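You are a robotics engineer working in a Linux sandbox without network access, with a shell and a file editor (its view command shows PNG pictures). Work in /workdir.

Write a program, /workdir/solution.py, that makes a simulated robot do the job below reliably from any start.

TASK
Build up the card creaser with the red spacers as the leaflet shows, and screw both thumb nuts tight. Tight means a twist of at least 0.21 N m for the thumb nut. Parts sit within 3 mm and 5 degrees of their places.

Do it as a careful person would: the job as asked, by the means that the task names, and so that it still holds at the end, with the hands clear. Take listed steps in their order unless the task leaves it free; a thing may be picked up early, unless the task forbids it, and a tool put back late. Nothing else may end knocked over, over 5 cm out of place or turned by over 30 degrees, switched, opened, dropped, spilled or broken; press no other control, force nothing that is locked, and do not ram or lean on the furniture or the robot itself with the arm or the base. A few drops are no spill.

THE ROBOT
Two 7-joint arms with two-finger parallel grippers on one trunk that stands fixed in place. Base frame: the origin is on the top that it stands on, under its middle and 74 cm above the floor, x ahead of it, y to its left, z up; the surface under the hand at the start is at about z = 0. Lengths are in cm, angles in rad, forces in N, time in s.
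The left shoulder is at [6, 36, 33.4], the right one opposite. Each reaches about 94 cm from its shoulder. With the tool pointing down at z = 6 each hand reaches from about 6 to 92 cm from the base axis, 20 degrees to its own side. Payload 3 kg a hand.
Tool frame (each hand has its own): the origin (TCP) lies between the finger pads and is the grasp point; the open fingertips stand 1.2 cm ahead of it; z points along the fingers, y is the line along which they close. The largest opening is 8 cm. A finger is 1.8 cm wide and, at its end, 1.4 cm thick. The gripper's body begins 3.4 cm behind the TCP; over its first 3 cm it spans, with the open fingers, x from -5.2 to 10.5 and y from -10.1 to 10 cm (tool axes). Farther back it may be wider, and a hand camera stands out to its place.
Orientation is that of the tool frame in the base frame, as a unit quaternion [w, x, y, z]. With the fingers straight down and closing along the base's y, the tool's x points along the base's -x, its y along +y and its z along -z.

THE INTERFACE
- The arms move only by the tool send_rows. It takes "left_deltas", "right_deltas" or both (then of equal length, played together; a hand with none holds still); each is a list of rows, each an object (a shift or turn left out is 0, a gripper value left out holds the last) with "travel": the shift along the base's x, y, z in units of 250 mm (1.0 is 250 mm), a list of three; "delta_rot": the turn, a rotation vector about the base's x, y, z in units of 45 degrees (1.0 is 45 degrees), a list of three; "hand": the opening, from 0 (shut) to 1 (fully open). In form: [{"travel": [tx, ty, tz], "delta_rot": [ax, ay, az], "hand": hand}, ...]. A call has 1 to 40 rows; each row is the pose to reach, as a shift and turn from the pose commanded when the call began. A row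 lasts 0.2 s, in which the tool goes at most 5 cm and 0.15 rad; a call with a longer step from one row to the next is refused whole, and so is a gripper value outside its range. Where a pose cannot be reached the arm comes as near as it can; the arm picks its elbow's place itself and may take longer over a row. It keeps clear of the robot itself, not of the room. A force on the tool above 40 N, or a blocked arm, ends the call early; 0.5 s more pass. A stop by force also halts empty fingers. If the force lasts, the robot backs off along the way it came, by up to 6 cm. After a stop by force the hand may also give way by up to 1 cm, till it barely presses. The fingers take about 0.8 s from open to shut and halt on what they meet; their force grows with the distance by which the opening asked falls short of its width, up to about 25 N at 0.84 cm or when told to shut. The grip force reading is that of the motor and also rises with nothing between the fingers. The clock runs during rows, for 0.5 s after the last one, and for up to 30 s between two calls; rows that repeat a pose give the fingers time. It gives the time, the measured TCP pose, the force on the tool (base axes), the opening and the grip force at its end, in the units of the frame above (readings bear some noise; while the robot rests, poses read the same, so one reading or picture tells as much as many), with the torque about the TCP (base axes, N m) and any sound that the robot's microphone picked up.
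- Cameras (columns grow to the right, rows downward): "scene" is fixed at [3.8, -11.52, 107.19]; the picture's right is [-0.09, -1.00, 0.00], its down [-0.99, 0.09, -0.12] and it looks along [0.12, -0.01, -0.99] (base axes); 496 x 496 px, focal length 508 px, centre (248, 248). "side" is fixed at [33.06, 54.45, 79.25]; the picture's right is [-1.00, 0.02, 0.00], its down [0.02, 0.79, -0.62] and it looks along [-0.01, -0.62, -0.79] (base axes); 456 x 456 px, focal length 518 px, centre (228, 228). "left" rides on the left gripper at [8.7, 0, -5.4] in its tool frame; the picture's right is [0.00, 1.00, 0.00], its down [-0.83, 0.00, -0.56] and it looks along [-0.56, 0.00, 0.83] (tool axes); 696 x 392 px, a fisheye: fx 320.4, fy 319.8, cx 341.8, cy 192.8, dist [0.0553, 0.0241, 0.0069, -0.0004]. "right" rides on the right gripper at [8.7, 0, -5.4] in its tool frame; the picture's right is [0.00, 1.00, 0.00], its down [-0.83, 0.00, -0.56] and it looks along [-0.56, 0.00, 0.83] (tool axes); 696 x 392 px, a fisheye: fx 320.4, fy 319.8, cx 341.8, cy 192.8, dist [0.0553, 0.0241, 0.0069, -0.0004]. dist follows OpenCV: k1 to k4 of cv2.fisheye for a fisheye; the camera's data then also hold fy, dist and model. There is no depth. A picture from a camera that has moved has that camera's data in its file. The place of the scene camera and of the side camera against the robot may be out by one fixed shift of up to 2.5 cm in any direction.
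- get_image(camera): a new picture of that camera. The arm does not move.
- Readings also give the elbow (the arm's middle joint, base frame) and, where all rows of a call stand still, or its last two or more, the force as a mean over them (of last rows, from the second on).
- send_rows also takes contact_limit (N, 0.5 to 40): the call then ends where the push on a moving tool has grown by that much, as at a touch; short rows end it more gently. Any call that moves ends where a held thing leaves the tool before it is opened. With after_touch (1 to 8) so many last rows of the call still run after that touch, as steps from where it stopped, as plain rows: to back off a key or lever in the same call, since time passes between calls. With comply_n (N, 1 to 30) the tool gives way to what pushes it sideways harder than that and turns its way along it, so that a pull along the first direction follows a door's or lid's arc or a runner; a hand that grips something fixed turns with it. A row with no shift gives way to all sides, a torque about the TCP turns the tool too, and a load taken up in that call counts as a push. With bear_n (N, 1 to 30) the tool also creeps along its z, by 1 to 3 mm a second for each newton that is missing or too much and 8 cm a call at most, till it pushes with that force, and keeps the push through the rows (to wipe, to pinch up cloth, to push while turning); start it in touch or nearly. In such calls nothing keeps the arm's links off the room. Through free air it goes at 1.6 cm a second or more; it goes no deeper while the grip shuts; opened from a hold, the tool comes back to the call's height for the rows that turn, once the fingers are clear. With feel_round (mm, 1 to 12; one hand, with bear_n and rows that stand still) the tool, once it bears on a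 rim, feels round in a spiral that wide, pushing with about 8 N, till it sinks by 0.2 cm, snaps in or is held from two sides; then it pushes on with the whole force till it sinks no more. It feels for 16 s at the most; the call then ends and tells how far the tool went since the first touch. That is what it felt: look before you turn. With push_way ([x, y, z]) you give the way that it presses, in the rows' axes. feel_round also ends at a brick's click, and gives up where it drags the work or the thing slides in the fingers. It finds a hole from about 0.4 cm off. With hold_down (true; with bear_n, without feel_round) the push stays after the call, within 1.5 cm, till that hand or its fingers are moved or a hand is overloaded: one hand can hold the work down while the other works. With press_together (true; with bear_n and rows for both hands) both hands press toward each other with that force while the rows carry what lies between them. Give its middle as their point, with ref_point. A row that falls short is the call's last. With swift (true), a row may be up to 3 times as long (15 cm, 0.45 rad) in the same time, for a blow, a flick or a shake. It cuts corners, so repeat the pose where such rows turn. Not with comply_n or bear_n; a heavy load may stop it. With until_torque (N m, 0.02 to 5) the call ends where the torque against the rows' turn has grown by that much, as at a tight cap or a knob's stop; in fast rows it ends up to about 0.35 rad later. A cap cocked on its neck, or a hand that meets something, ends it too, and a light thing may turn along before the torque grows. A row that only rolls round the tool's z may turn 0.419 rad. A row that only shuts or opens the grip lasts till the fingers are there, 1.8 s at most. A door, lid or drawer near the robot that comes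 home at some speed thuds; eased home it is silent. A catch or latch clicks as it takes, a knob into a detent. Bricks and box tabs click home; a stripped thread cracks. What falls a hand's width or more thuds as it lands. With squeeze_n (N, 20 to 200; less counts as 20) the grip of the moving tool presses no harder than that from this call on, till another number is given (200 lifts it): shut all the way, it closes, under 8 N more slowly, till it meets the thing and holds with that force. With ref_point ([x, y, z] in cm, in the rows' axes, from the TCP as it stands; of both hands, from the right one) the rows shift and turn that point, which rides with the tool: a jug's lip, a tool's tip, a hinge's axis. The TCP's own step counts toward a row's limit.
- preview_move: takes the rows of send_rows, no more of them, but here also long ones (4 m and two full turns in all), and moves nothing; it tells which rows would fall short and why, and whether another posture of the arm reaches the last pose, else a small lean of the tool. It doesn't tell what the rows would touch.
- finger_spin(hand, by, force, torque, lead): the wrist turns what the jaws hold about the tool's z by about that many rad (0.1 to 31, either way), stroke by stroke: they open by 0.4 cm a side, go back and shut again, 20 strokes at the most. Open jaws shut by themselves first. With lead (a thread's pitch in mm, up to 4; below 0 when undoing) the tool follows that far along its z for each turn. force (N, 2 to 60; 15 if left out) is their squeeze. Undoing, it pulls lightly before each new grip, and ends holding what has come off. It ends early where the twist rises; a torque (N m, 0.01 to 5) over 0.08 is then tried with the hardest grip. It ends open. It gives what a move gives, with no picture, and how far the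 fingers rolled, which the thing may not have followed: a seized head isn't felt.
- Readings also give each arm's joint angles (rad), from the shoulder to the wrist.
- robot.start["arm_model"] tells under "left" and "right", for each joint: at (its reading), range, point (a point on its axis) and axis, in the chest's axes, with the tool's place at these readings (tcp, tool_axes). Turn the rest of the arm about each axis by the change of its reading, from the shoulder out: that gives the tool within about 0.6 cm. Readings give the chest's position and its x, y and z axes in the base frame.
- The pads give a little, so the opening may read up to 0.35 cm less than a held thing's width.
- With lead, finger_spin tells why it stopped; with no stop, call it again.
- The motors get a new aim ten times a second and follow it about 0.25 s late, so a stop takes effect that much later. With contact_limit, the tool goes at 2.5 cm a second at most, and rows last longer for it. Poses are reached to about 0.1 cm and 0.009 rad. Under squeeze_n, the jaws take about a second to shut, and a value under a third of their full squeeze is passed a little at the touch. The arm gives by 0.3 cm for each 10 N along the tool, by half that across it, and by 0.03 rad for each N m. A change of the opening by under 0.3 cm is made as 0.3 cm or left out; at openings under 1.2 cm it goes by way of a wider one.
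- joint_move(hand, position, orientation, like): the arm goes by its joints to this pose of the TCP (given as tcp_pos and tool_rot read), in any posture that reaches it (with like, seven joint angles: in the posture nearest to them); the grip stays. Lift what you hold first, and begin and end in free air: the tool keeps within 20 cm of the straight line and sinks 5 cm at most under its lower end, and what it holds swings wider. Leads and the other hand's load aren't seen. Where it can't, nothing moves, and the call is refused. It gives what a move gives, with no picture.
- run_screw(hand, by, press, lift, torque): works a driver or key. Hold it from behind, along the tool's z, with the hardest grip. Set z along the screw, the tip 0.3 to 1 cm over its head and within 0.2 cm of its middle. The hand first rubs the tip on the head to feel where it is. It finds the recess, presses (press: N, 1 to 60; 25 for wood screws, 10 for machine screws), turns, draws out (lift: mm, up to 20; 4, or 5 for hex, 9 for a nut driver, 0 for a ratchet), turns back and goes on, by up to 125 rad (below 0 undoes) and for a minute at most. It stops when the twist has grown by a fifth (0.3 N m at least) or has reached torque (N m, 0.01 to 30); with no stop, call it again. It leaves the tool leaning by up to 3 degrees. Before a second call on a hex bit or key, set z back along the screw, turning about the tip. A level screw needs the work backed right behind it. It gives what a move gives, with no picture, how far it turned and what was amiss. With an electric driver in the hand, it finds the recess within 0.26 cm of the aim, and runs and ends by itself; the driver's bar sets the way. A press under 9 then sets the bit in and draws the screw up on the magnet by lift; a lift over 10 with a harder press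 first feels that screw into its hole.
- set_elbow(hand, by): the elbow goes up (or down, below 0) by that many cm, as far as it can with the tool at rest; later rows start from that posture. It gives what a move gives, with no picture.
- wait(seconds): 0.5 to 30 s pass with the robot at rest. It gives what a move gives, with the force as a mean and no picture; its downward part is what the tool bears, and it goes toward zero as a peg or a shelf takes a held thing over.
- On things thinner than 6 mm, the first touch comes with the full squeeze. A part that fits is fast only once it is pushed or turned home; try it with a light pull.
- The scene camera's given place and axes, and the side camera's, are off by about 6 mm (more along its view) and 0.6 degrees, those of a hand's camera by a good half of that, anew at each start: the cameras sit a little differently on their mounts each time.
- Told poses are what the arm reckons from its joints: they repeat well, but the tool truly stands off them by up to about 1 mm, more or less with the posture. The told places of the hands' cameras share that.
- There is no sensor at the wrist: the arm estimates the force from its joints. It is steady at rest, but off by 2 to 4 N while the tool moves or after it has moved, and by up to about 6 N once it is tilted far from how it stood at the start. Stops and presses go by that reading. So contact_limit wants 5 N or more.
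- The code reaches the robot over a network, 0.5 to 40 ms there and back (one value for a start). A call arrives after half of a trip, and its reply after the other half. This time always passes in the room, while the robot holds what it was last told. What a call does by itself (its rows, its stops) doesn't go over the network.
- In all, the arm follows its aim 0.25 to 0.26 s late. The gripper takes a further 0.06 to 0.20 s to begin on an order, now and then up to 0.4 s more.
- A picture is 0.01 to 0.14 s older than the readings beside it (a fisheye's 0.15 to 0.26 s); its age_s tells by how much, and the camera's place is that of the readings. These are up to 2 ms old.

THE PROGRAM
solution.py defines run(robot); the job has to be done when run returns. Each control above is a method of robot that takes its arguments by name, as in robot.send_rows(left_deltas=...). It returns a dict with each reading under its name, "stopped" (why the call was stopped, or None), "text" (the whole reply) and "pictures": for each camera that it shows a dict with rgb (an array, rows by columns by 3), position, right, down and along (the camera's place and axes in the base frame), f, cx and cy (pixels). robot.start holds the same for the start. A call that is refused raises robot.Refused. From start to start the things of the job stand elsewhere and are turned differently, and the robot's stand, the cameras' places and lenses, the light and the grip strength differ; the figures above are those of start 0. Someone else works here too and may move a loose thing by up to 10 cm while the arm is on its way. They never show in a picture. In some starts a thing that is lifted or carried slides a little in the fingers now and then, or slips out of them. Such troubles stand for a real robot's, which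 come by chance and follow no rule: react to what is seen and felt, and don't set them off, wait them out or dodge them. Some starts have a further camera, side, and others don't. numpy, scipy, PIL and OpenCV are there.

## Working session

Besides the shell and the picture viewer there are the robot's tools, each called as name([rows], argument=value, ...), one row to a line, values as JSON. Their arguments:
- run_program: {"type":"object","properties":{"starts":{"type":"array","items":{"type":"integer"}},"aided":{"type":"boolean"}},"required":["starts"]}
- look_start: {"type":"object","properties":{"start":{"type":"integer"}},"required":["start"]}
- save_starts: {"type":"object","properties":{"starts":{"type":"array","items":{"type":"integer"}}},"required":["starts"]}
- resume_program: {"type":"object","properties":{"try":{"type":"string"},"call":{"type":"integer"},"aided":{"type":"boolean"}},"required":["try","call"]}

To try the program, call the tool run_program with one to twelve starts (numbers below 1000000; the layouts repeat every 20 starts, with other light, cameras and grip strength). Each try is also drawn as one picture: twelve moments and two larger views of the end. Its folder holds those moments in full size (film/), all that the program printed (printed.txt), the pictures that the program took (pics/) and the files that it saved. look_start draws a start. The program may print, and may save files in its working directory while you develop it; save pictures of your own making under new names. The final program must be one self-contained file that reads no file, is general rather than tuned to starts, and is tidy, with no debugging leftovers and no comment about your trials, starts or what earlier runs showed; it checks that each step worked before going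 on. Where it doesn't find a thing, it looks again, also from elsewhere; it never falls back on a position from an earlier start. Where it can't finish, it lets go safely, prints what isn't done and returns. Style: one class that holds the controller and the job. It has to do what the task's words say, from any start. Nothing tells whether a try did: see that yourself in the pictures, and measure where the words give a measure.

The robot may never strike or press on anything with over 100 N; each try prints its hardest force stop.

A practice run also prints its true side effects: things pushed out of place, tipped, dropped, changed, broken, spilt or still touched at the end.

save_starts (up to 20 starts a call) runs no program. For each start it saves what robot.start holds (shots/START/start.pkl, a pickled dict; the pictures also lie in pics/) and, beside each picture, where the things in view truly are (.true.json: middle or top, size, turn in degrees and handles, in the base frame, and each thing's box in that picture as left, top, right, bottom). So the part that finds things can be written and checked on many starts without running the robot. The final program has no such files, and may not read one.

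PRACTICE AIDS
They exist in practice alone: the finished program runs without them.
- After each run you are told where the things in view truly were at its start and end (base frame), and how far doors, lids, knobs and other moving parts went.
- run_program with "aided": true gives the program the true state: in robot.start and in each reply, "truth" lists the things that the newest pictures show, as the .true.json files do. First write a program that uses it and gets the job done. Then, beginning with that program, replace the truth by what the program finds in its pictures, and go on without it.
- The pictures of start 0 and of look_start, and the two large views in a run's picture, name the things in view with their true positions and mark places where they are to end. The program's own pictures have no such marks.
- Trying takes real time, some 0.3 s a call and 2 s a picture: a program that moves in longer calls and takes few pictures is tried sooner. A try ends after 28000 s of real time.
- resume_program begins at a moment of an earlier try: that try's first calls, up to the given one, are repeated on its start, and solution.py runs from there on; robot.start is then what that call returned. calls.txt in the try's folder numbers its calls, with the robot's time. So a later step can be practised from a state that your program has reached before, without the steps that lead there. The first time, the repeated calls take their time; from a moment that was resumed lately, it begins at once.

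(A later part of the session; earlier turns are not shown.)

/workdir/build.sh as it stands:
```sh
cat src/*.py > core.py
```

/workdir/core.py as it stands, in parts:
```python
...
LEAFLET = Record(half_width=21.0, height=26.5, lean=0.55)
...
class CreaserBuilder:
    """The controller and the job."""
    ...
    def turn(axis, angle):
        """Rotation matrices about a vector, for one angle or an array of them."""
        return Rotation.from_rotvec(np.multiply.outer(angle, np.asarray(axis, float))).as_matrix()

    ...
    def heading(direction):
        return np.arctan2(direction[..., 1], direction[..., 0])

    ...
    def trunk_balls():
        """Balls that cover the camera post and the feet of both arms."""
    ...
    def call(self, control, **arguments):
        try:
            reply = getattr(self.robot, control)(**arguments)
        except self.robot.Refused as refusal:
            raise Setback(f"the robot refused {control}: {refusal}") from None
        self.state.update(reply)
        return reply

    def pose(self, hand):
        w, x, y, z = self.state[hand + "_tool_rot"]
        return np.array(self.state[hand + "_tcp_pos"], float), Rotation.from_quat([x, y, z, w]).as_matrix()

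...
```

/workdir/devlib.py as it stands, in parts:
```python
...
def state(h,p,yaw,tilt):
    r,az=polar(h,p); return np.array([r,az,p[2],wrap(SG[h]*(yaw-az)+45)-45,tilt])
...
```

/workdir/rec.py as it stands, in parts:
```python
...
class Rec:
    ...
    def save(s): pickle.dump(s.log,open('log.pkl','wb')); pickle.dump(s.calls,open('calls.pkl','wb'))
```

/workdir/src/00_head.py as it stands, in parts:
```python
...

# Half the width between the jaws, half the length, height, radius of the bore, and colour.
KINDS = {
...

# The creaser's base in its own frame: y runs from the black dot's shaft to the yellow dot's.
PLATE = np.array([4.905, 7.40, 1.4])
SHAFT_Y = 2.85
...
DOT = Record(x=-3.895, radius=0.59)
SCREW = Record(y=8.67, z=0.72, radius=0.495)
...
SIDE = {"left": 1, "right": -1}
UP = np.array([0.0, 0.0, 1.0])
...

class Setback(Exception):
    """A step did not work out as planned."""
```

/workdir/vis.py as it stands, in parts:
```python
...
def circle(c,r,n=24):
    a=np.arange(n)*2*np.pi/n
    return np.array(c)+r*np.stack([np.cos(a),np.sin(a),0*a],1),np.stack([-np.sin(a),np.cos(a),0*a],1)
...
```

```bash
cd /workdir; cat > src/20_vision.py <<'EOF'
    # ---------------------------------------------------------------- seeing

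    def look(self, hand):
        """A picture from a hand's camera, taken at rest."""
        self.call("wait", seconds=0.5)
        return self.view_of(hand, self.call("get_image", camera=hand)["pictures"][hand])

    @staticmethod
    def view_of(hand, picture):
        """A picture scaled so that the grey table comes out as 1 in every channel, with its camera."""
        image = picture["rgb"].astype(np.float32)
        pixels = image[::4, ::4].reshape(-1, 3)
        grey = pixels[(np.ptp(pixels, axis=1) < 0.22 * pixels.max(1)) & (pixels.max(1) > 0.5 * np.median(pixels))]
        axes = Rotation.from_matrix(np.transpose([picture["right"], picture["down"], picture["along"]])).as_matrix()
        return Record(hand=hand, lens=picture, image=image / np.median(grey if len(grey) else pixels + 1, 0),
                      origin=np.array(picture["position"], float), axes=axes)

    def eye(self, view):
        """Where the camera truly was, given the measured error of its mount."""
        mount = self.mounts[view.hand]
        return view.origin + view.axes @ mount[:3], view.axes @ self.turn(mount[3:], 1.0)

    def project(self, view, points):
        origin, axes = self.eye(view)
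        local, lens = (points - origin) @ axes, view.lens
        off_axis = np.hypot(local[..., 0], local[..., 1]) + 1e-9
        angle = np.minimum(np.arctan2(off_axis, local[..., 2]), 1.5)
        scale = angle * np.polyval([*lens["dist"][::-1], 1], angle * angle) / off_axis
        return local[..., :2] * scale[..., None] * [lens["f"], lens["fy"]] + [lens["cx"], lens["cy"]]

    @staticmethod
    def sample(image, pixels):
        return cv2.remap(image, pixels.astype(np.float32), None, cv2.INTER_LINEAR, borderMode=cv2.BORDER_REPLICATE)

    @staticmethod
    def inside(view, pixels, margin=3):
        return np.all((pixels > margin) & (pixels < np.array(view.image.shape[1::-1]) - 1 - margin), axis=-1)

    @staticmethod
    def likeness(image, colour):
        """How well each pixel has a colour, from 0 to 1. Steel is grey, so it goes by brightness."""
        red, green, blue = np.moveaxis(image, -1, 0)
        light = (red + green + blue) / 3 + 0.1
        tint = (np.maximum(np.maximum(red, green), blue) - np.minimum(np.minimum(red, green), blue)) / light
        if colour == "steel":
            return np.clip(np.log(light) + 0.7, 0, 1.2)
        if colour == "grey":
            return np.clip(2.5 - 7 * tint, 0, 1)
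        if colour == "black":
            return np.clip(3.5 - 5 * light, 0, 1) * np.clip(2.5 - 7 * tint, 0, 1)
        excess, full = {"yellow": (np.minimum(red - blue, 1.6 * (green - blue)), 0.7), "red": (red - 1.6 * green, 0.5),
                        "blue": (blue - red, 0.7), "green": (np.minimum(green - red, 2 * (green - blue)), 0.3)}[colour]
        return np.clip(1.5 * excess / light / full - 0.3, 0, 1)

    @staticmethod
    def ring_edges(centre, radius, facing, wall=0.0, count=36):
        """A level circle: points, tangents, and the normals of the two faces that meet there."""
        angles = np.arange(count) * 2 * np.pi / count
        outward = np.c_[np.cos(angles), np.sin(angles), np.zeros(count)]
        level = np.tile(facing * UP, (count, 1))
        return np.c_[centre + radius * outward, np.cross(UP, outward), level, wall * outward + (1 - wall) * level,
                     np.zeros(count)]

    @staticmethod
    def box_edges(half_x, half_y, height):
        """The long edges of a box's top and foot, in the same form."""
        edges = []
        for outward, along in [((1, 0, 0), (0, 1, 0)), ((0, 1, 0), (1, 0, 0))]:
            for side in (1, -1):
                size = np.array([half_x, half_y, 0])
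                for share in np.linspace(-0.88, 0.88, int(1.5 * size @ along) + 6):
                    point = size * (side * np.array(outward) + share * np.array(along))
                    edges += [[*point + level * height / 2 * UP, *along, *level * UP, *side * np.array(outward), 0]
                              for level in (1, -1)]
        return np.array(edges)

    def outline(self, kind):
        """The edges of a part or of the base about its middle. Those marked last show only as a silhouette."""
        if kind == "base":
            marks = [([DOT.x, y, PLATE[2] / 2], DOT.radius) for y in (SHAFT_Y, -SHAFT_Y)]
            marks += [([0, y, SCREW.z - PLATE[2] / 2], SCREW.radius) for y in (SCREW.y, -SCREW.y)]
            rim = self.box_edges(*PLATE)
            rim[:, -1] = 1
            return np.vstack([rim[rim[:, 2] > 0], *[self.ring_edges(*mark, 1, count=14) for mark in marks]])
        shape = KINDS[kind]
        top = shape.height / 2 * UP
        if kind == "bridge":
            holes = [self.ring_edges(top + [x, 0, 0], shape.bore, 1, count=14) for x in (SHAFT_Y, -SHAFT_Y)]
            return np.vstack([self.box_edges(shape.reach, shape.radius, shape.height), *holes])
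        edges = [self.ring_edges(end * top, shape.rim, end, wall=1) for end in (1, -1)]
        edges += [self.ring_edges(end * top, shape.bore, end, count=24) for end in (1, -1)]
        if shape.height > shape.radius:
            for level in np.linspace(-0.6, 0.6, int(1.5 * shape.height)):
                wall = self.ring_edges(level * top, shape.rim, 1, wall=1, count=72)
                outward, sideways = wall[:, 9:12], wall[:, 3:6] * np.tan(np.pi / 72)
                edges.append(np.c_[wall[:, :3], wall[:, 6:9], outward + sideways, outward - sideways, np.ones(72)])
        return np.vstack(edges)

    def match_edges(self, view, outline, centre, axes, reach):
        """Seeks the picture's edge across each visible point of an outline, within some pixels."""
        towards_eye = (self.eye(view)[0] - centre) @ axes - outline[:, :3]
        seen = [np.sum(towards_eye * outline[:, k:k + 3], 1) > 0 for k in (6, 9)]
        outline = outline[np.where(outline[:, 12] > 0, seen[0] ^ seen[1], seen[0] | seen[1])]
        pixels = self.project(view, outline[:, :3] @ axes.T + centre)
        along = self.project(view, (outline[:, :3] + 0.01 * outline[:, 3:6]) @ axes.T + centre) - pixels
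        along /= np.linalg.norm(along, axis=1, keepdims=True) + 1e-12
        across = along[:, ::-1] * [-1, 1]
        offsets = np.arange(-reach - 2, reach + 2.1, 0.5)
        lines = pixels[:, None] + across[:, None] * offsets[:, None]
        profile = sum(self.sample(view.image, lines + along[:, None] * k) for k in (-1, 0, 1)) / 3
        contrast = np.linalg.norm(profile[:, 4:] - profile[:, :-4], axis=2)
        before, middle, after = contrast[:, :-4], contrast[:, 2:-2], contrast[:, 4:]
        worth = np.where((middle >= before) & (middle >= after), middle, 0) / (1 + (offsets[4:-4] / reach) ** 2)
        best = np.arange(len(pixels)), worth.argmax(1)
        bend = np.minimum(before[best] - 2 * middle[best] + after[best], -1e-6)
        shift = offsets[4:-4][best[1]] + np.clip(0.5 * (before[best] - after[best]) / bend, -0.5, 0.5)
        framed = self.inside(view, pixels, reach + 2)
        found = framed & (worth[best] > EDGE_CONTRAST)
        return Record(points=outline[found, :3], pixels=(pixels + across * shift[:, None])[found], across=across[found],
                      weight=np.minimum(1, middle[best][found] / (3 * EDGE_CONTRAST)),
                      agreement=np.sum(found & (np.abs(shift) < 1)) / max(framed.sum(), 0.6 * len(pixels)))

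    def fit(self, views, part, freedom, reaches=(5, 3, 2), frame=np.eye(3), calibrate=False):
        """Moves a part until its outline lies on the pictures' edges, and gives the agreement in each picture.

        freedom tells how far it may shift along and turn about the axes of a frame. With calibrate the
        cameras' mounts are fitted along with it.
        """
        outline = self.outline(part.kind)
        spread = np.r_[freedom, calibrate * np.tile([0.4] * 3 + [0.007] * 3, 2)]
        free = spread > 0

        def placed(unknowns):
            values = np.zeros(len(spread))
            values[free] = unknowns * spread[free]
            if calibrate:
                self.mounts = dict(zip(SIDE, values[6:].reshape(2, 6)))
            return part.centre + frame @ values[:3], self.turn(frame @ values[3:6], 1.0) @ part.axes

        def misfit(unknowns, matches):
            centre, axes = placed(unknowns)
            return np.concatenate([0.3 * unknowns] + [
                match.weight * np.sum((self.project(view, match.points @ axes.T + centre) - match.pixels) * match.across, 1)
                for view, match in zip(views, matches)])

        unknowns = np.zeros(free.sum())
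        for reach in reaches:
            matches = [self.match_edges(view, outline, *placed(unknowns), reach) for view in views]
            unknowns = least_squares(misfit, unknowns, args=(matches,), loss="cauchy", f_scale=reach / 5, max_nfev=8).x
        centre, axes = placed(unknowns)
        agreement = [self.match_edges(view, outline, centre, axes, 2).agreement for view in views]
        return Record(kind=part.kind, centre=centre, axes=axes, agreement=np.array(agreement))

    def colour_share(self, view, part):
        """How well the face that a part shows to the camera has the part's colour."""
        shape = KINDS[part.kind]
        face = self.ring_edges(shape.height / 2 * UP, (shape.bore + shape.radius) / 2, 1, count=16)[:, :3]
        points = part.centre + (face @ part.axes.T if self.upright(part) else 0.4 * face @ part.axes.T + shape.radius * UP)
        colours = self.sample(view.image, self.project(view, points)[None])
        return self.likeness(colours, "grey" if shape.colour == "steel" else shape.colour).mean()

    @staticmethod
    def upright(part):
        return abs(part.axes[2, 2]) > 0.7

    def floor(self, points):
        """The height of what lies under points: the table or the base's plate."""
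        if self.base is None:
            return np.zeros(points.shape[:-1])
        local = (points[..., :2] - self.base.centre[:2]) @ self.base.axes[:2, :2]
        return PLATE[2] * np.all(np.abs(local) < PLATE[:2], axis=-1)

    def plan_view(self, view, colour, height):
        """A picture's likeness to a colour as seen from above at a height, and which cells the picture covers."""
        pixels = self.project(view, np.dstack([GRID, self.floor(GRID) + height]))
        image = self.likeness(view.image, colour)
        if colour == "green" and self.base is not None:
            corners = np.array([[x, y, z] for x in (1, -1) for y in (1, -1) for z in (0.5, -0.5)])
            for size in (PLATE + 0.1, [1.4, SCREW.y + 1.3, PLATE[2]]):
                hull = cv2.convexHull(np.int32(self.project(view, corners * size @ self.base.axes.T + self.base.centre)))
                cv2.fillConvexPoly(image, hull, 0)
        return self.sample(image, pixels), self.inside(view, pixels)

    @staticmethod
    def stencil(half_length, half_width, yaw, bore=None):
        """Weights that answer to a rectangle, or to a ring with a bore, against what lies round it."""
        span = np.arange(-int(np.hypot(half_length, half_width) / CELL) - 4, 0.5) * CELL
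        x, y = np.meshgrid(*[np.r_[span, -span[-2::-1]]] * 2, indexing="ij")
        if bore is None:
            beyond = np.maximum(abs(x * np.cos(yaw) + y * np.sin(yaw)) - half_length,
                                abs(y * np.cos(yaw) - x * np.sin(yaw)) - half_width)
        else:
            beyond = np.hypot(x, y) - half_length
        body, hole = beyond < -0.1, np.hypot(x, y) < (bore or 0) - 0.1
        body &= np.hypot(x, y) >= (bore or 0)
        border = (beyond > 0.1) & (beyond < 0.6)
        share = 0.35 if hole.any() else 0
        return body / body.sum() - (1 - share) * border / border.sum() - share * hole / max(1, hole.sum())

    def peaks(self, views, colour, height, stencils, threshold):
        """Where a stencil answers best in two pictures at once: the place and the stencil's number, best first."""
        plans = [self.plan_view(view, colour, height) for view in views]
        scores = np.array([np.sort([cv2.filter2D(plan, -1, stencil) * covered for plan, covered in plans], 0)[-2:].mean(0)
                           for stencil in stencils])
        best = scores.max(0)
        rows, columns = np.nonzero((best > threshold) & (best == cv2.dilate(best, np.ones((11, 11)))))
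        order = np.argsort(-best[rows, columns])
        return [(GRID[cell], scores[:, cell[0], cell[1]].argmax()) for cell in zip(rows[order], columns[order])]

EOF
python3 - <<'EOF'
import re
p='/workdir/src/00_head.py'; s=open(p).read()
a=s.index('# Half the width'); b=s.index('# The creaser')
s=s[:a]+'''# Half the width between the jaws, half the length, height, radii of the end faces and the bore, and colour.
KINDS = {
    "collar": Record(radius=1.4, reach=1.4, height=1.2, rim=1.38, bore=0.76, colour="steel"),
    "wheel": Record(radius=2.8, reach=2.8, height=1.6, rim=2.55, bore=0.76, colour="yellow"),
    "roller": Record(radius=2.8, reach=2.8, height=1.6, rim=2.78, bore=0.76, colour="black"),
    "spacer": Record(radius=1.3, reach=1.3, height=4.8, rim=1.29, bore=0.72, colour="red"),
    "short spacer": Record(radius=1.3, reach=1.3, height=3.2, rim=1.29, bore=0.72, colour="blue"),
    "bridge": Record(radius=1.5, reach=4.7, height=1.0, rim=1.5, bore=0.46, colour="green"),
    "nut": Record(radius=1.4, reach=1.4, height=1.8, rim=1.36, bore=0.42, colour="yellow"),
}

'''+s[b:]
s=s.replace('''

class Setback''','''
# The table as a grid of cells for plan views, and the least step in colour that counts as an edge.
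CELL = 0.2
GRID = np.stack(np.meshgrid(np.arange(-6, 68, CELL), np.arange(-64, 64, CELL), indexing="ij"), -1)
EDGE_CONTRAST = 0.09


class Setback''')
open(p,'w').write(s)
EOF
sh build.sh
cat > off.py <<'EOF'
import pickle,glob,numpy as np,cv2,time
from core import *
from PIL import Image
np.set_printoptions(precision=2,suppress=True,linewidth=170)
NAME={'steel collar':'collar','creasing wheel':'wheel','rubber roller':'roller','long spacer':'spacer','short spacer':'short spacer','shaft bridge':'bridge','thumb nut':'nut'}
class Fake:
    def __init__(s,i): s.start=pickle.load(open(f'/workdir/shots/{i%20}/start.pkl','rb'))
def load(run):
    i=int(run.split('start')[-1]); b=CreaserBuilder(Fake(i)); L=pickle.load(open(f'{run}/log.pkl','rb')); V=[]
    for n,c,p,s in L:
        if c in SIDE: v=b.view_of(c,p); v.tag=n; v.st=s; V.append(v)
    return b,V
def truths(V):
    T=[]
    for v in V:
        for t in v.st.get('truth',[]):
            if not any(u['name']==t['name'] and np.allclose(u['centre'],t['centre'],atol=.5) for u in T): T.append(t)
    return T
def draw(b,v,parts,box=None,k=3):
    im=cv2.resize(v.lens['rgb'],None,fx=k,fy=k,interpolation=cv2.INTER_CUBIC)
    for p in parts:
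        m=b.match_edges(v,b.outline(p.kind),p.centre,p.axes,2)
        for P,col,r in((b.project(v,m.points@p.axes.T+p.centre),(255,0,255),18),(m.pixels,(0,255,255),12)):
            for q in P: cv2.circle(im,tuple((((q+.5)*k-.5)*16).astype(int)),r,col,-1,cv2.LINE_AA,4)
    if box is not None:
        c=b.project(v,parts[0].centre).astype(int); x=int(np.clip(c[0]-box[0]//2,0,696-box[0])); y=int(np.clip(c[1]-box[1]//2,0,392-box[1])); im=im[y*k:(y+box[1])*k,x*k:(x+box[0])*k]
    return im
def tile(ims,cols,out='v/a.png'):
    ims=list(ims)+[np.zeros_like(ims[0])]*(-len(ims)%cols)
    Image.fromarray(np.vstack([np.hstack(ims[i:i+cols]) for i in range(0,len(ims),cols)])).save(out)
SURV=sorted(glob.glob('runs/01[34]_start*'))
EOF
cat > t1.py <<'EOF'
from off import *
for run in SURV:
    b,V=load(run); t=time.time()
    S=[v for h in SIDE for v in [v for v in V if v.hand==h and v.tag=='survey'][:3]]
    yaws=np.arange(-3,4)*0.15
    P=b.peaks(S,'green',1.4,[b.stencil(*PLATE[:2],y) for y in yaws],.3)
    base=Record(kind='base',centre=np.r_[P[0][0],.7],axes=b.turn(UP,yaws[P[0][1]])); t1=time.time()-t
    f1=b.fit(S,base,[1,1,0,0,0,.1],(8,5,3,2),calibrate=True); m1=dict(b.mounts)
    A=S+[v for v in V if v.tag=='base']
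    f2=b.fit(A,f1,[1,1,0,0,0,.1],(10,6,4,2,2),calibrate=True)
    print(run[-7:],len(P),P[0][0],f1.centre,f2.centre.round(3),np.degrees(b.heading(f2.axes[:,0])).round(2),f2.agreement,'%.1f %.1f'%(t1,time.time()-t))
    print('    ',[(b.mounts[h]*[10,10,10,1e3,1e3,1e3]).round(1).tolist() for h in SIDE])
    E=[]
    for v in A[6:]:
        g=b.fit([v],f2,[1,1,0,0,0,.1],(2,2)); E.append(np.round((g.centre-f2.centre)[:2]*10,1).tolist())
    print('    ',E)
    pickle.dump((b.mounts,f2),open(run+'/cal.pkl','wb'))
EOF
python3 t1.py
```

```text
start13 2 [23.8  7. ] [23.48  7.    0.7 ] [23.52  7.    0.7 ] -0.19 [0.85 0.61 0.67 0.9  0.9  0.89 0.77 0.67 0.6  0.87 0.63 0.72 0.57 0.72 0.73] 0.8 1.4
     [[-1.2, -3.9, -2.6, -7.7, -6.4, 2.8], [0.5, 2.8, -3.9, 1.0, 3.4, 1.0]]
     [[-0.2, -0.0], [0.2, -0.1], [0.4, -0.7], [0.0, -0.2], [-0.0, 0.6], [0.2, -0.3], [-0.2, 0.1], [0.2, 0.4], [0.0, 0.3]]
_start4 1 [ 23.6 -12.4] [ 23.49 -12.99   0.7 ] [ 23.5 -13.    0.7] 0.03 [0.8  0.87 0.81 0.8  0.84 0.61 0.75 0.71 0.67 0.55 0.8  0.78 0.73 0.9 ] 0.8 1.4
     [[-2.2, 3.6, 1.8, 0.3, -1.4, 2.0], [-1.0, 3.1, 0.4, 0.2, 4.1, 0.2]]
     [[0.0, -0.5], [0.0, -0.0], [0.1, 0.0], [0.2, -0.3], [-0.0, -0.2], [0.0, 0.1], [0.0, 0.3], [-0.1, 0.2]]
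start21 2 [23.2  6.8] [23.49  6.99  0.7 ] [23.49  7.    0.7 ] -0.01 [0.92 0.79 0.75 0.88 0.95 0.92 0.93 0.7  0.9  0.72 0.24 0.79 0.71 0.73 0.79 0.2 ] 0.8 1.5
     [[-2.0, -1.5, 5.9, 1.1, 1.7, -5.6], [0.0, -3.0, -1.6, -10.3, -7.9, 4.5]]
     [[-0.3, -0.1], [0.1, -0.1], [0.1, 0.0], [0.3, -0.1], [-0.2, -0.0], [-0.0, 0.3], [0.2, -0.3], [0.1, 0.1], [0.4, -0.2], [-0.2, 0.4]]
start22 2 [23.8 -2.8] [23.54 -3.    0.7 ] [23.57 -3.03  0.7 ] 0.0 [0.84 0.91 0.77 0.85 0.68 0.71 0.84 0.67 0.67 0.68 0.8  0.74 0.75 0.71 0.76 0.81] 0.7 1.4
     [[-2.9, 1.5, -9.3, -7.9, 1.0, -0.4], [0.7, 0.4, -4.8, -2.6, 5.0, 3.3]]
     [[-0.1, -0.3], [0.1, 0.0], [0.1, -0.1], [0.1, -0.4], [-0.2, -0.2], [0.1, -0.0], [0.3, -0.2], [-0.0, -0.4], [0.3, 0.3], [0.2, 0.2]]
start25 3 [23.  -2.6] [23.48 -3.01  0.7 ] [23.5  -3.04  0.7 ] -0.05 [0.83 0.84 0.75 0.93 0.76 0.91 0.53 0.69 0.65 0.8  0.7  0.74 0.77 0.66 0.64 0.82] 0.7 1.5
     [[3.6, 1.0, 1.2, -5.3, 5.8, -2.9], [5.5, -5.4, 0.5, 0.4, 2.8, 0.4]]
     [[-0.8, -0.5], [0.2, 0.3], [-0.1, 0.1], [-0.1, -0.3], [-0.2, 0.2], [0.1, 0.0], [0.1, -0.3], [0.2, -0.2], [0.3, -0.3], [0.3, 0.1]]
start26 2 [23.2 -2.8] [23.45 -3.04  0.7 ] [23.5  -2.99  0.7 ] 0.14 [0.92 0.8  0.76 0.83 0.7  0.78 0.75 0.71 0.62 0.48 0.81 0.71 0.61 0.58 0.65 0.84] 0.7 1.3
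     [[1.0, 2.3, -6.2, -3.8, 4.9, 1.9], [-0.6, 1.6, 5.8, -12.7, 3.0, 4.0]]
     [[0.1, -0.2], [0.1, -0.2], [0.1, 0.1], [0.4, -0.9], [-0.2, -0.2], [-0.0, 0.2], [0.1, -0.2], [0.0, -0.1], [0.4, 0.1], [0.0, 0.2]]
start27 1 [23.4 -3.2] [23.52 -3.02  0.7 ] [23.54 -3.04  0.7 ] 0.03 [0.8  0.77 0.83 0.87 0.7  0.77 0.73 0.65 0.67 0.75 0.71 0.67 0.67 0.76 0.67 0.86] 0.8 1.5
     [[1.0, 6.6, 4.2, -2.5, -0.8, 5.6], [-3.3, -3.4, 4.5, -8.7, 5.4, -2.0]]
     [[-0.1, -0.1], [-0.1, 0.1], [0.1, 0.1], [0.3, -0.2], [0.1, -0.1], [-0.5, -0.0], [0.0, -0.3], [0.2, -0.4], [0.1, 0.1], [0.1, 0.1]]
start28 1 [ 23.8 -13. ] [ 23.55 -12.95   0.7 ] [ 23.57 -12.96   0.7 ] 0.08 [0.81 0.79 0.83 0.83 0.73 0.52 0.78 0.63 0.69 0.57 0.81 0.66 0.75 0.89] 0.7 1.3
     [[-4.2, 1.1, -2.0, 1.3, -0.8, -2.0], [0.2, -4.4, -1.9, -1.1, 8.3, -2.8]]
     [[-0.0, -0.1], [0.1, -0.1], [0.1, 0.0], [0.2, -0.1], [-0.0, -0.2], [-0.2, 0.0], [0.1, 0.3], [0.0, 0.1]]
start29 1 [23.4 -3.2] [23.45 -2.92  0.7 ] [23.48 -2.94  0.7 ] -0.02 [0.92 0.91 0.79 0.97 0.75 0.86 0.8  0.67 0.62 0.61 0.78 0.64 0.75 0.61 0.77 0.83] 0.6 1.2
     [[-0.7, 1.8, 11.1, -10.4, -1.2, -1.4], [-1.4, -1.2, -2.2, -7.7, 1.4, -1.1]]
     [[-0.0, -0.3], [0.0, 0.3], [-0.1, 0.4], [-0.0, -0.1], [0.1, -0.1], [-0.3, -0.4], [0.3, -0.1], [0.1, -0.5], [-0.2, -0.1], [0.1, 0.1]]
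start30 2 [23.4  6.8] [23.49  7.06  0.7 ] [23.48  7.05  0.7 ] -0.03 [0.91 0.75 0.71 0.87 0.87 0.86 0.74 0.64 0.62 0.68 0.79 0.69 0.67 0.54 0.7  0.9 ] 0.6 1.1
     [[-0.3, -0.4, -0.4, -1.6, 1.5, -3.8], [0.5, 1.5, 0.3, -1.8, 0.6, -2.3]]
     [[-0.0, -0.1], [0.1, 0.2], [0.0, 0.2], [-0.1, -0.0], [-0.0, -0.1], [-0.1, -0.2], [-0.1, -0.3], [-0.1, -0.3], [-0.1, 0.2], [0.2, 0.0]]
start31 1 [23.  -2.8] [23.44 -2.95  0.7 ] [23.44 -2.96  0.7 ] -0.08 [0.92 0.87 0.72 0.91 0.84 0.86 0.6  0.64 0.64 0.59 0.73 0.68 0.66 0.65 0.7  0.84] 0.6 1.2
     [[0.1, 1.5, 3.4, -5.6, -0.4, -3.1], [-0.2, -0.0, 5.8, -7.8, 3.6, -0.1]]
     [[-0.0, -0.3], [0.1, -0.1], [-0.1, 0.0], [-0.3, 0.0], [-0.1, 0.0], [0.2, 0.2], [0.4, -0.2], [-0.2, -0.2], [-0.2, -0.2], [0.1, 0.0]]
```

```bash
cd /workdir; cat > src/25_find.py <<'EOF'
    def find_leaflet(self, views):
        """The middle and the heading of the leaflet's foot: a long straight step from table to paper."""
        plans = [self.plan_view(view, "steel", 0) for view in views]
        step = np.r_[-np.ones(4), 0, np.ones(4)][:, None] / 4
        rises = [np.clip(cv2.filter2D(plan, -1, step), -0.1, 0.15) * covered for plan, covered in plans]
        rise = (np.sum(rises, 0) / np.maximum(2, np.sum([covered for _, covered in plans], 0))).astype(np.float32)
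        span = np.arange(-LEAFLET.half_width, LEAFLET.half_width, CELL)
        best = Record(score=0.03, foot=None)
        for yaw in np.radians(np.arange(-30, 30.1, 1)):
            line = np.zeros((len(span) + 1, len(span) + 1), np.float32)
            cells = np.rint(np.outer([-np.sin(yaw), np.cos(yaw)], span) / CELL).astype(int) + len(span) // 2
            np.add.at(line, tuple(cells), 1 / len(span))
            scores = cv2.filter2D(rise, -1, line, borderType=cv2.BORDER_CONSTANT)
            scores[GRID[..., 0] < self.base.centre[0] + 2 * PLATE[0]] = 0
            if scores.max() > best.score:
                foot = GRID[np.unravel_index(scores.argmax(), scores.shape)]
                best = Record(score=scores.max(), foot=np.r_[foot, 0], axes=self.turn(UP, yaw))
        return None if best.foot is None else best

    def on_open_table(self, point):
        """Whether a loose part could lie here: not in the leaflet, the robot or a shaft."""
        trunk = self.trunk_balls()
        if np.min(np.linalg.norm(trunk[:, :3] - point, axis=1) - trunk[:, 3]) < 0:
            return False
        if min(np.linalg.norm((point - self.shaft(side))[:2]) for side in (0, 1)) < 1.5:
            return False
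        depth, along, _ = (point - self.leaflet.foot) @ self.leaflet.axes
        return depth < 0 or abs(along) > LEAFLET.half_width

    def candidates(self, views, kind, lying=False):
        """Parts of a kind that the pictures suggest, each with how well its outline and colour bear it out."""
        shape = KINDS[kind]
        yaws = np.arange(12) * np.pi / 12
        if lying:
            middle, level, freedom = shape.radius, 1.5 * shape.radius, [0.3, 0.3, 0, 0, 0, 0.2]
            stencils = [self.stencil(shape.height / 2 + 0.15, shape.radius, yaw) for yaw in yaws]
        elif kind == "bridge":
            middle, level, freedom = shape.height / 2, shape.height, [0.3, 0.3, 0, 0, 0, 0.2]
            stencils = [self.stencil(shape.reach, shape.radius, yaw) for yaw in yaws]
        else:
            middle, level, freedom = shape.height / 2, shape.height, [0.3, 0.3, 0, 0, 0, 0]
            stencils = [self.stencil(shape.rim, shape.rim, 0, shape.bore)]
        found = []
        for place, number in self.peaks(views, shape.colour, level, stencils, 0.12 if shape.colour == "steel" else 0.3):
            centre = np.r_[place, self.floor(place) + middle]
            if len(found) < 14 and self.on_open_table(centre):
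                axes = self.turn(UP, yaws[number]) @ self.turn([0, 1, 0], lying * np.pi / 2)
                seeing = [view for view in views if self.inside(view, self.project(view, centre), 8)]
                part = self.fit(seeing, Record(kind=kind, centre=centre, axes=axes), freedom, (3, 2))
                shares = np.array([self.colour_share(view, part) for view in seeing])
                part.merit = np.sort(np.r_[0, 0, part.agreement * np.minimum(1, shares / 0.6)])[-2:].mean()
                found.append(part)
        return found

    def shaft(self, side):
        """The foot of the shaft at the yellow dot (0) or at the black dot (1)."""
        return self.base.centre + self.base.axes @ [0, SHAFT_Y * (1 - 2 * side), PLATE[2] / 2]

EOF
sh build.sh
cat > t2.py <<'EOF'
from off import *
import sys
R={k:[[],[]] for k in KINDS}
for run in SURV:
    b,V=load(run); t=time.time(); b.mounts,b.base=pickle.load(open(run+'/cal.pkl','rb'))
    S=[v for h in SIDE for v in [v for v in V if v.hand==h and v.tag=='survey'][:3]]
    T=truths(V); b.leaflet=b.find_leaflet(S); lt=[t for t in T if 'leaflet' in t['name']]
    print(run[-7:],b.leaflet.foot,np.degrees(b.heading(b.leaflet.axes[:,0])).round(),round(b.leaflet.score,3),[(t['centre'],t['yaw']+90,t['size']) for t in lt],'%.1f'%(time.time()-t),end=' ')
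    for k in KINDS:
        C=b.candidates(S,k); tk=[np.array(t['centre']) for t in T if NAME.get(t['name'])==k]
        for c in tk:
            m=[p for p in C if np.linalg.norm(p.centre-c)<1]
            if m: R[k][0].append((m[0].merit,np.linalg.norm(m[0].centre-c)))
            else: print('MISS',k,c,end=' ')
        for p in C:
            if all(np.linalg.norm(p.centre-c)>1 for c in tk):
                o=min(T,key=lambda t:np.linalg.norm(p.centre[:2]-t['centre'][:2])); R[k][1].append((round(p.merit,2),run[-2:],p.centre[:2].round().tolist(),o['name'][-6:] if np.linalg.norm(p.centre[:2]-o['centre'][:2])<3 else ''))
    print('%.1f'%(time.time()-t))
for k,(a,f) in R.items():
    a=np.array(a); print(k,len(a),'merit',np.sort(a[:,0])[:5],'err',np.sort(a[:,1])[-4:],'\n   false',[(float(x[0]),*x[1:]) for x in sorted(f,reverse=True)[:5]])
EOF
python3 t2.py
```

```text
start13 [47.8 17.2  0. ] 4.0 0.147 [([57.0, 17.5, 13.3], 3.0, [42.0, 19.3, 26.5])] 1.0 5.0
_start4 [ 48.2 -11.    0. ] 1.0 0.146 [([57.4, -10.8, 13.3], 1.0, [42.0, 19.3, 26.5])] 1.0 4.7
start21 [49.2 -3.8  0. ] 3.0 0.15 [([58.4, -3.3, 13.3], 3.0, [42.0, 19.3, 26.5])] 1.0 4.6
start22 [47.2 -8.   0. ] -11.0 0.148 [([56.2, -9.7, 13.3], -12.0, [42.0, 19.3, 26.5])] 0.9 4.1
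start25 [47.8  0.8  0. ] 3.0 0.15 [([57.2, 1.2, 13.3], 3.0, [42.0, 19.3, 26.5])] 0.8 4.0
start26 [49.2  8.2  0. ] 2.0 0.148 [([58.6, 8.4, 13.3], 2.0, [42.0, 19.3, 26.5])] 0.9 4.4
start27 [47.8 -7.6  0. ] 1.0 0.149 [([57.0, -7.3, 13.3], 1.0, [42.0, 19.3, 26.5])] 1.0 4.4
start28 [ 48.4 -14.6   0. ] -1.0 0.143 [([57.6, -14.5, 13.3], -1.0, [42.0, 19.3, 26.5])] 0.9 4.5
start29 [47.8 -5.2  0. ] -2.0 0.15 [([57.0, -5.6, 13.3], -2.0, [42.0, 19.3, 26.5])] 1.0 4.5
start30 [49.4 13.   0. ] 3.0 0.147 [([58.5, 13.0, 13.3], 3.0, [42.0, 19.3, 26.5])] 1.0 4.6
start31 [46.4 -2.8  0. ] 1.0 0.15 [([55.9, -2.7, 13.3], 1.0, [42.0, 19.3, 26.5])] 1.0 4.7
collar 44 merit [0.85 0.86 0.87 0.88 0.88] err [0.13 0.13 0.14 0.16] 
   false [(0.56, '27', [6.0, 28.0], ''), (0.47, '22', [6.0, -28.0], ''), (0.39, '21', [42.0, 41.0], ''), (0.38, '28', [68.0, 6.0], ''), (0.37, '26', [57.0, -13.0], '')]
wheel 22 merit [0.72 0.79 0.79 0.79 0.8 ] err [0.15 0.16 0.21 0.22] 
   false [(0.44, '21', [45.0, 42.0], ' wheel')]
roller 22 merit [0.28 0.86 0.88 0.88 0.9 ] err [0.14 0.14 0.15 0.89] 
   false [(0.18, '28', [-6.0, 2.0], ''), (0.15, 't4', [-6.0, 1.0], ''), (0.15, '22', [-6.0, 1.0], '')]
spacer 22 merit [0.81 0.9  0.93 0.93 0.94] err [0.12 0.13 0.13 0.14] 
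   false [(0.18, '25', [38.0, 25.0], ''), (0.16, 't4', [34.0, -39.0], '')]
short spacer 22 merit [0.92 0.92 0.94 0.94 0.95] err [0.09 0.1  0.11 0.13] 
   false [(0.37, '22', [26.0, -33.0], 'spacer'), (0.35, '29', [25.0, -33.0], 'spacer'), (0.33, '26', [26.0, -33.0], 'spacer'), (0.32, '27', [25.0, -33.0], 'spacer'), (0.29, '31', [25.0, -33.0], 'spacer')]
bridge 11 merit [0.87 0.88 0.9  0.92 0.96] err [0.09 0.1  0.11 0.11] 
   false []
nut 22 merit [0.93 0.95 0.97 0.98 0.98] err [0.12 0.13 0.13 0.14] 
   false [(0.55, '26', [36.0, -42.0], 'mb nut'), (0.52, '31', [36.0, 33.0], 'mb nut')]
```

```bash
cd /workdir; sed -i 's/freedom, (3, 2))/freedom, (2.5 * shape.radius, 3, 2))/' src/25_find.py; sed -i 's/offsets = np.arange(-reach - 2, reach + 2.1, 0.5)/offsets = np.arange(-round(2 * reach) - 4, round(2 * reach) + 5) \/ 2/' src/20_vision.py; sh build.sh; python3 t2.py | grep -A1 -E "^(collar|wheel|roller|spacer|nut|bridge)" | cut -c1-200
cat > t3.py <<'EOF'
from off import *
b,V=load('runs/005_start0'); A=[v for v in V if v.tag=='base']
base=Record(kind='base',centre=np.r_[23.5,-3,.7],axes=np.eye(3))
b.base=b.fit(V,base,[1,1,0,0,0,.1],(10,6,4,2,2),calibrate=True); print(b.base.centre,b.mounts)
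W=load('runs/007_start0')[1]
for r,k in(('009','bridge'),('010','nut')):
    for v in load(f'runs/{r}_start0')[1]: v.tag=k+' '+v.tag; W.append(v)
K={'long':'spacer'}; ims=[]
for v in W:
    if not v.tag or len(v.tag.split())<2: continue
    k,w=v.tag.split(); k=K.get(k,k); b.state.update(v.st); p,R=b.pose('left')
    T=[t for t in v.st['truth'] if NAME.get(t['name'])==k]
    if not T or w not in('over','at','held','hover','up'): continue
    t=min(T,key=lambda t:np.linalg.norm(t['centre']-p)); c=np.array(t['centre'])
    if np.linalg.norm(c[:2]-p[:2])>1: continue
    part=Record(kind=k,centre=c+[.08,-.08,0],axes=b.turn(UP,np.radians(t['yaw'])))
    if w in('over','at'): f=b.fit([v],part,[.3,.3,0,0,0,.1*(k=='bridge')],(8,4,2)); g=b.fit([v],f,[.3,.3,.3,0,0,.1*(k=='bridge')],(4,2))
    else: f=b.fit([v],part,[.3,.3,.3,0,0,0],(8,4,2),frame=R); g=b.fit([v],f,[.3,.3,.3,0,.05,0],(4,2),frame=R)
    print(v.tag.ljust(13),'tcp-rel',((f.centre-p)@R),((g.centre-p)@R),'true',(c-p)@R,'pitch %.1f'%np.degrees(np.arccos(min(1,g.axes[2,2]))),f.agreement,g.agreement,round(b.colour_share(v,f),2))
    if w=='hover' and len(ims)<8: ims.append(draw(b,v,[g],(200,190),2))
tile(ims,4)
EOF
python3 t3.py
```

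```text
collar 44 merit [0.86 0.86 0.87 0.87 0.88] err [0.13 0.13 0.14 0.16] 
   false [(0.56, '27', [6.0, 28.0], ''), (0.48, '22', [6.0, -28.0], ''), (0.39, '21', [42.0, 41.0], ''), (0.38, '27', [57.0, -31.0], ''), (0.37, '28', [68.0, 6.0], '')]
wheel 22 merit [0.72 0.78 0.79 0.8  0.81] err [0.14 0.15 0.16 0.2 ] 
   false [(0.46, '21', [45.0, 42.0], ' wheel')]
roller 22 merit [0.78 0.85 0.88 0.88 0.88] err [0.12 0.14 0.14 0.15] 
   false [(0.19, '28', [-6.0, 1.0], ''), (0.16, 't4', [-6.0, 1.0], ''), (0.16, '22', [-6.0, 1.0], '')]
spacer 22 merit [0.82 0.89 0.93 0.93 0.94] err [0.12 0.12 0.13 0.14] 
   false [(0.18, '25', [38.0, 25.0], ''), (0.16, 't4', [33.0, -39.0], '')]
--
bridge 11 merit [0.88 0.89 0.91 0.92 0.96] err [0.09 0.1  0.1  0.11] 
   false []
nut 22 merit [0.93 0.96 0.97 0.98 0.98] err [0.12 0.13 0.13 0.14] 
   false [(0.52, '31', [36.0, 33.0], 'mb nut'), (0.5, '26', [36.0, -42.0], 'mb nut')]
[23.48 -2.96  0.7 ] {'left': array([-0.12,  0.11, -0.33,  0.  ,  0.  , -0.  ]), 'right': array([ 0.3 ,  0.02,  0.4 , -0.01,  0.  , -0.  ])}
collar over   tcp-rel [0.03 0.06 9.38] [-0.05  0.07  9.53] true [0.04 0.05 9.38] pitch 0.0 [0.88] [0.83] 1.0
collar at     tcp-rel [-0.03  0.04  0.8 ] [-0.16  0.03  0.92] true [-0.   -0.02  0.8 ] pitch 0.0 [0.51] [0.62] 1.0
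collar held   tcp-rel [-0.19  0.01  0.94] [-0.15  0.01  0.91] true [-0.   -0.02  0.8 ] pitch 0.6 [0.63] [0.61] 1.0
collar hover  tcp-rel [-0.19 -0.02  0.94] [-0.14 -0.02  0.9 ] true [ 0.02 -0.04  0.77] pitch 1.1 [0.63] [0.66] 1.0
roller over   tcp-rel [ 0.03 -0.05  9.23] [-0.12 -0.03  9.57] true [ 0.08 -0.02  9.23] pitch 0.0 [0.59] [0.72] 1.0
roller at     tcp-rel [-0.07  0.    0.53] [-0.23 -0.    0.73] true [-0.01  0.02  0.53] pitch 0.0 [0.53] [0.43] 1.0
roller held   tcp-rel [-0.23 -0.02  0.71] [-0.21 -0.03  0.68] true [-0.    0.03  0.52] pitch 0.6 [0.47] [0.5] 1.0
roller hover  tcp-rel [-0.23 -0.01  0.77] [-0.25 -0.01  0.79] true [ 0.03 -0.05  0.56] pitch 0.3 [0.5] [0.51] 1.0
wheel over    tcp-rel [-0.11 -0.03  9.21] [-0.35  0.04  9.68] true [-0.08  0.05  9.21] pitch 0.0 [0.55] [0.67] 1.0
wheel at      tcp-rel [ 0.09 -0.11  0.49] [-0.08 -0.09  0.62] true [ 0.05 -0.08  0.49] pitch 0.0 [0.43] [0.51] 1.0
wheel held    tcp-rel [-0.23  0.02  0.73] [-0.28  0.01  0.74] true [-0.    0.01  0.48] pitch 1.0 [0.59] [0.75] 1.0
wheel hover   tcp-rel [-0.23 -0.01  0.74] [-0.27 -0.02  0.78] true [ 0.08 -0.02  0.5 ] pitch 1.1 [0.55] [0.72] 1.0
long over     tcp-rel [0.11 0.09 7.56] [-0.    0.09  7.69] true [-0.03  0.05  7.56] pitch 0.0 [0.76] [0.86] 1.0
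long at       tcp-rel [0.16 0.03 1.83] [-0.06  0.04  1.97] true [-0.   -0.02  1.83] pitch 0.0 [0.59] [0.71] 0.53
long held     tcp-rel [0.03 0.05 1.92] [-0.04  0.05  1.93] true [-0.   -0.02  1.83] pitch 1.1 [0.65] [0.79] 0.55
long hover    tcp-rel [-0.06 -0.01  1.94] [-0.01 -0.01  1.9 ] true [0.04 0.01 1.79] pitch 1.3 [0.6] [0.76] 0.76
roller over   tcp-rel [0.14 0.08 9.21] [-0.02  0.07  9.41] true [0.02 0.02 9.21] pitch 0.0 [0.68] [0.76] 1.0
roller at     tcp-rel [-0.03  0.02  0.63] [-0.17  0.02  0.81] true [-0.   -0.    0.63] pitch 0.0 [0.35] [0.53] 1.0
roller held   tcp-rel [-0.17 -0.    0.81] [-0.22 -0.01  0.86] true [-0.   -0.01  0.62] pitch 0.7 [0.53] [0.51] 1.0
roller hover  tcp-rel [-0.13  0.    0.79] [-0.17  0.    0.82] true [0.07 0.02 0.6 ] pitch 0.8 [0.47] [0.49] 1.0
collar over   tcp-rel [-0.04 -0.07  9.44] [-0.13 -0.07  9.58] true [-0.05 -0.07  9.44] pitch 0.0 [0.87] [0.83] 1.0
collar at     tcp-rel [-0.01  0.    0.76] [-0.18  0.03  0.92] true [0.01 0.01 0.76] pitch 0.0 [0.55] [0.6] 0.97
collar held   tcp-rel [-0.19 -0.02  0.9 ] [-0.11 -0.02  0.85] true [0.01 0.   0.75] pitch 1.1 [0.61] [0.58] 0.98
collar hover  tcp-rel [-0.19 -0.    0.96] [-0.13  0.    0.91] true [-0.01 -0.01  0.74] pitch 1.2 [0.62] [0.66] 1.0
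bridge over   tcp-rel [ 0.04 -0.09  9.51] [-0.02 -0.08  9.63] true [ 0.03 -0.05  9.51] pitch 0.0 [0.86] [0.87] 1.0
nut over      tcp-rel [-0.04  0.08  9.08] [-0.16  0.09  9.28] true [-0.02  0.08  9.08] pitch 0.0 [0.82] [0.85] 1.0
nut at        tcp-rel [-0.01 -0.07  0.64] [-0.29 -0.07  0.82] true [ 0.   -0.09  0.64] pitch 0.0 [0.53] [0.7] 1.0
nut held      tcp-rel [-0.32 -0.05  0.83] [-0.28 -0.05  0.82] true [-0.07 -0.02  0.63] pitch 0.9 [0.69] [0.72] 1.0
nut hover     tcp-rel [-0.29 -0.01  0.81] [-0.26 -0.02  0.79] true [-0.1   0.    0.58] pitch 1.4 [0.69] [0.79] 1.0
bridge over   tcp-rel [-0.11  0.08  9.42] [-0.17  0.09  9.55] true [-0.1   0.09  9.42] pitch 0.0 [0.86] [0.88] 0.96
bridge at     tcp-rel [-0.   -0.01  0.89] [-0.04 -0.01  0.93] true [ 0.01 -0.04  0.89] pitch 0.0 [0.94] [0.94] 0.97
bridge hover  tcp-rel [-0.08 -0.    0.97] [-0.09  0.    0.98] true [ 0.03 -0.01  0.81] pitch 0.1 [0.81] [0.83] 0.85
bridge up     tcp-rel [-0.09  0.01  0.95] [-0.07  0.01  0.94] true [-0.02 -0.03  0.83] pitch 0.2 [0.85] [0.82] 0.82
bridge up     tcp-rel [-0.03 -0.01  0.91] [-0.02 -0.01  0.9 ] true [ 0.02 -0.05  0.77] pitch 0.2 [0.74] [0.76] 0.86
bridge up     tcp-rel [-0.01 -0.03  0.88] [ 0.01 -0.03  0.87] true [0.04 0.02 0.77] pitch 0.2 [0.76] [0.78] 0.83
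bridge up     tcp-rel [-0.02  0.01  0.81] [-0.01  0.01  0.81] true [ 0.07 -0.02  0.77] pitch 0.1 [0.79] [0.79] 0.88
bridge up     tcp-rel [ 0.06 -0.    0.74] [-0.02  0.02  0.81] true [-0.02 -0.05  0.71] pitch 0.7 [0.69] [0.81] 0.88
bridge up     tcp-rel [0.06 0.02 0.73] [0.02 0.03 0.77] true [0.05 0.02 0.73] pitch 0.4 [0.59] [0.68] 0.92
bridge up     tcp-rel [0.02 0.01 0.77] [0.03 0.01 0.77] true [0.06 0.04 0.67] pitch 0.1 [0.73] [0.73] 0.83
bridge up     tcp-rel [0.09 0.02 0.67] [0.05 0.02 0.71] true [ 0.08 -0.01  0.59] pitch 0.5 [0.79] [0.85] 0.9
bridge up     tcp-rel [ 0.23 -0.03  0.43] [ 0.01 -0.01  0.62] true [0.1  0.03 0.51] pitch 1.7 [0.47] [0.77] 0.92
bridge up     tcp-rel [0.04 0.01 0.56] [0.04 0.01 0.57] true [0.08 0.05 0.43] pitch 0.0 [0.67] [0.68] 0.89
bridge up     tcp-rel [0.02 0.02 0.56] [0.03 0.02 0.56] true [0.11 0.   0.52] pitch 0.1 [0.73] [0.73] 0.89
nut over      tcp-rel [0.11 0.03 9.05] [0.14 0.03 9.01] true [0.06 0.02 9.05] pitch 0.0 [0.9] [0.88] 1.0
nut at        tcp-rel [-0.03  0.02  0.62] [-0.32  0.04  0.8 ] true [-0.03 -0.    0.62] pitch 0.0 [0.46] [0.67] 1.0
nut hover     tcp-rel [-0.23 -0.01  0.8 ] [-0.2  -0.01  0.78] true [-0.06  0.03  0.58] pitch 1.2 [0.68] [0.78] 1.0
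```

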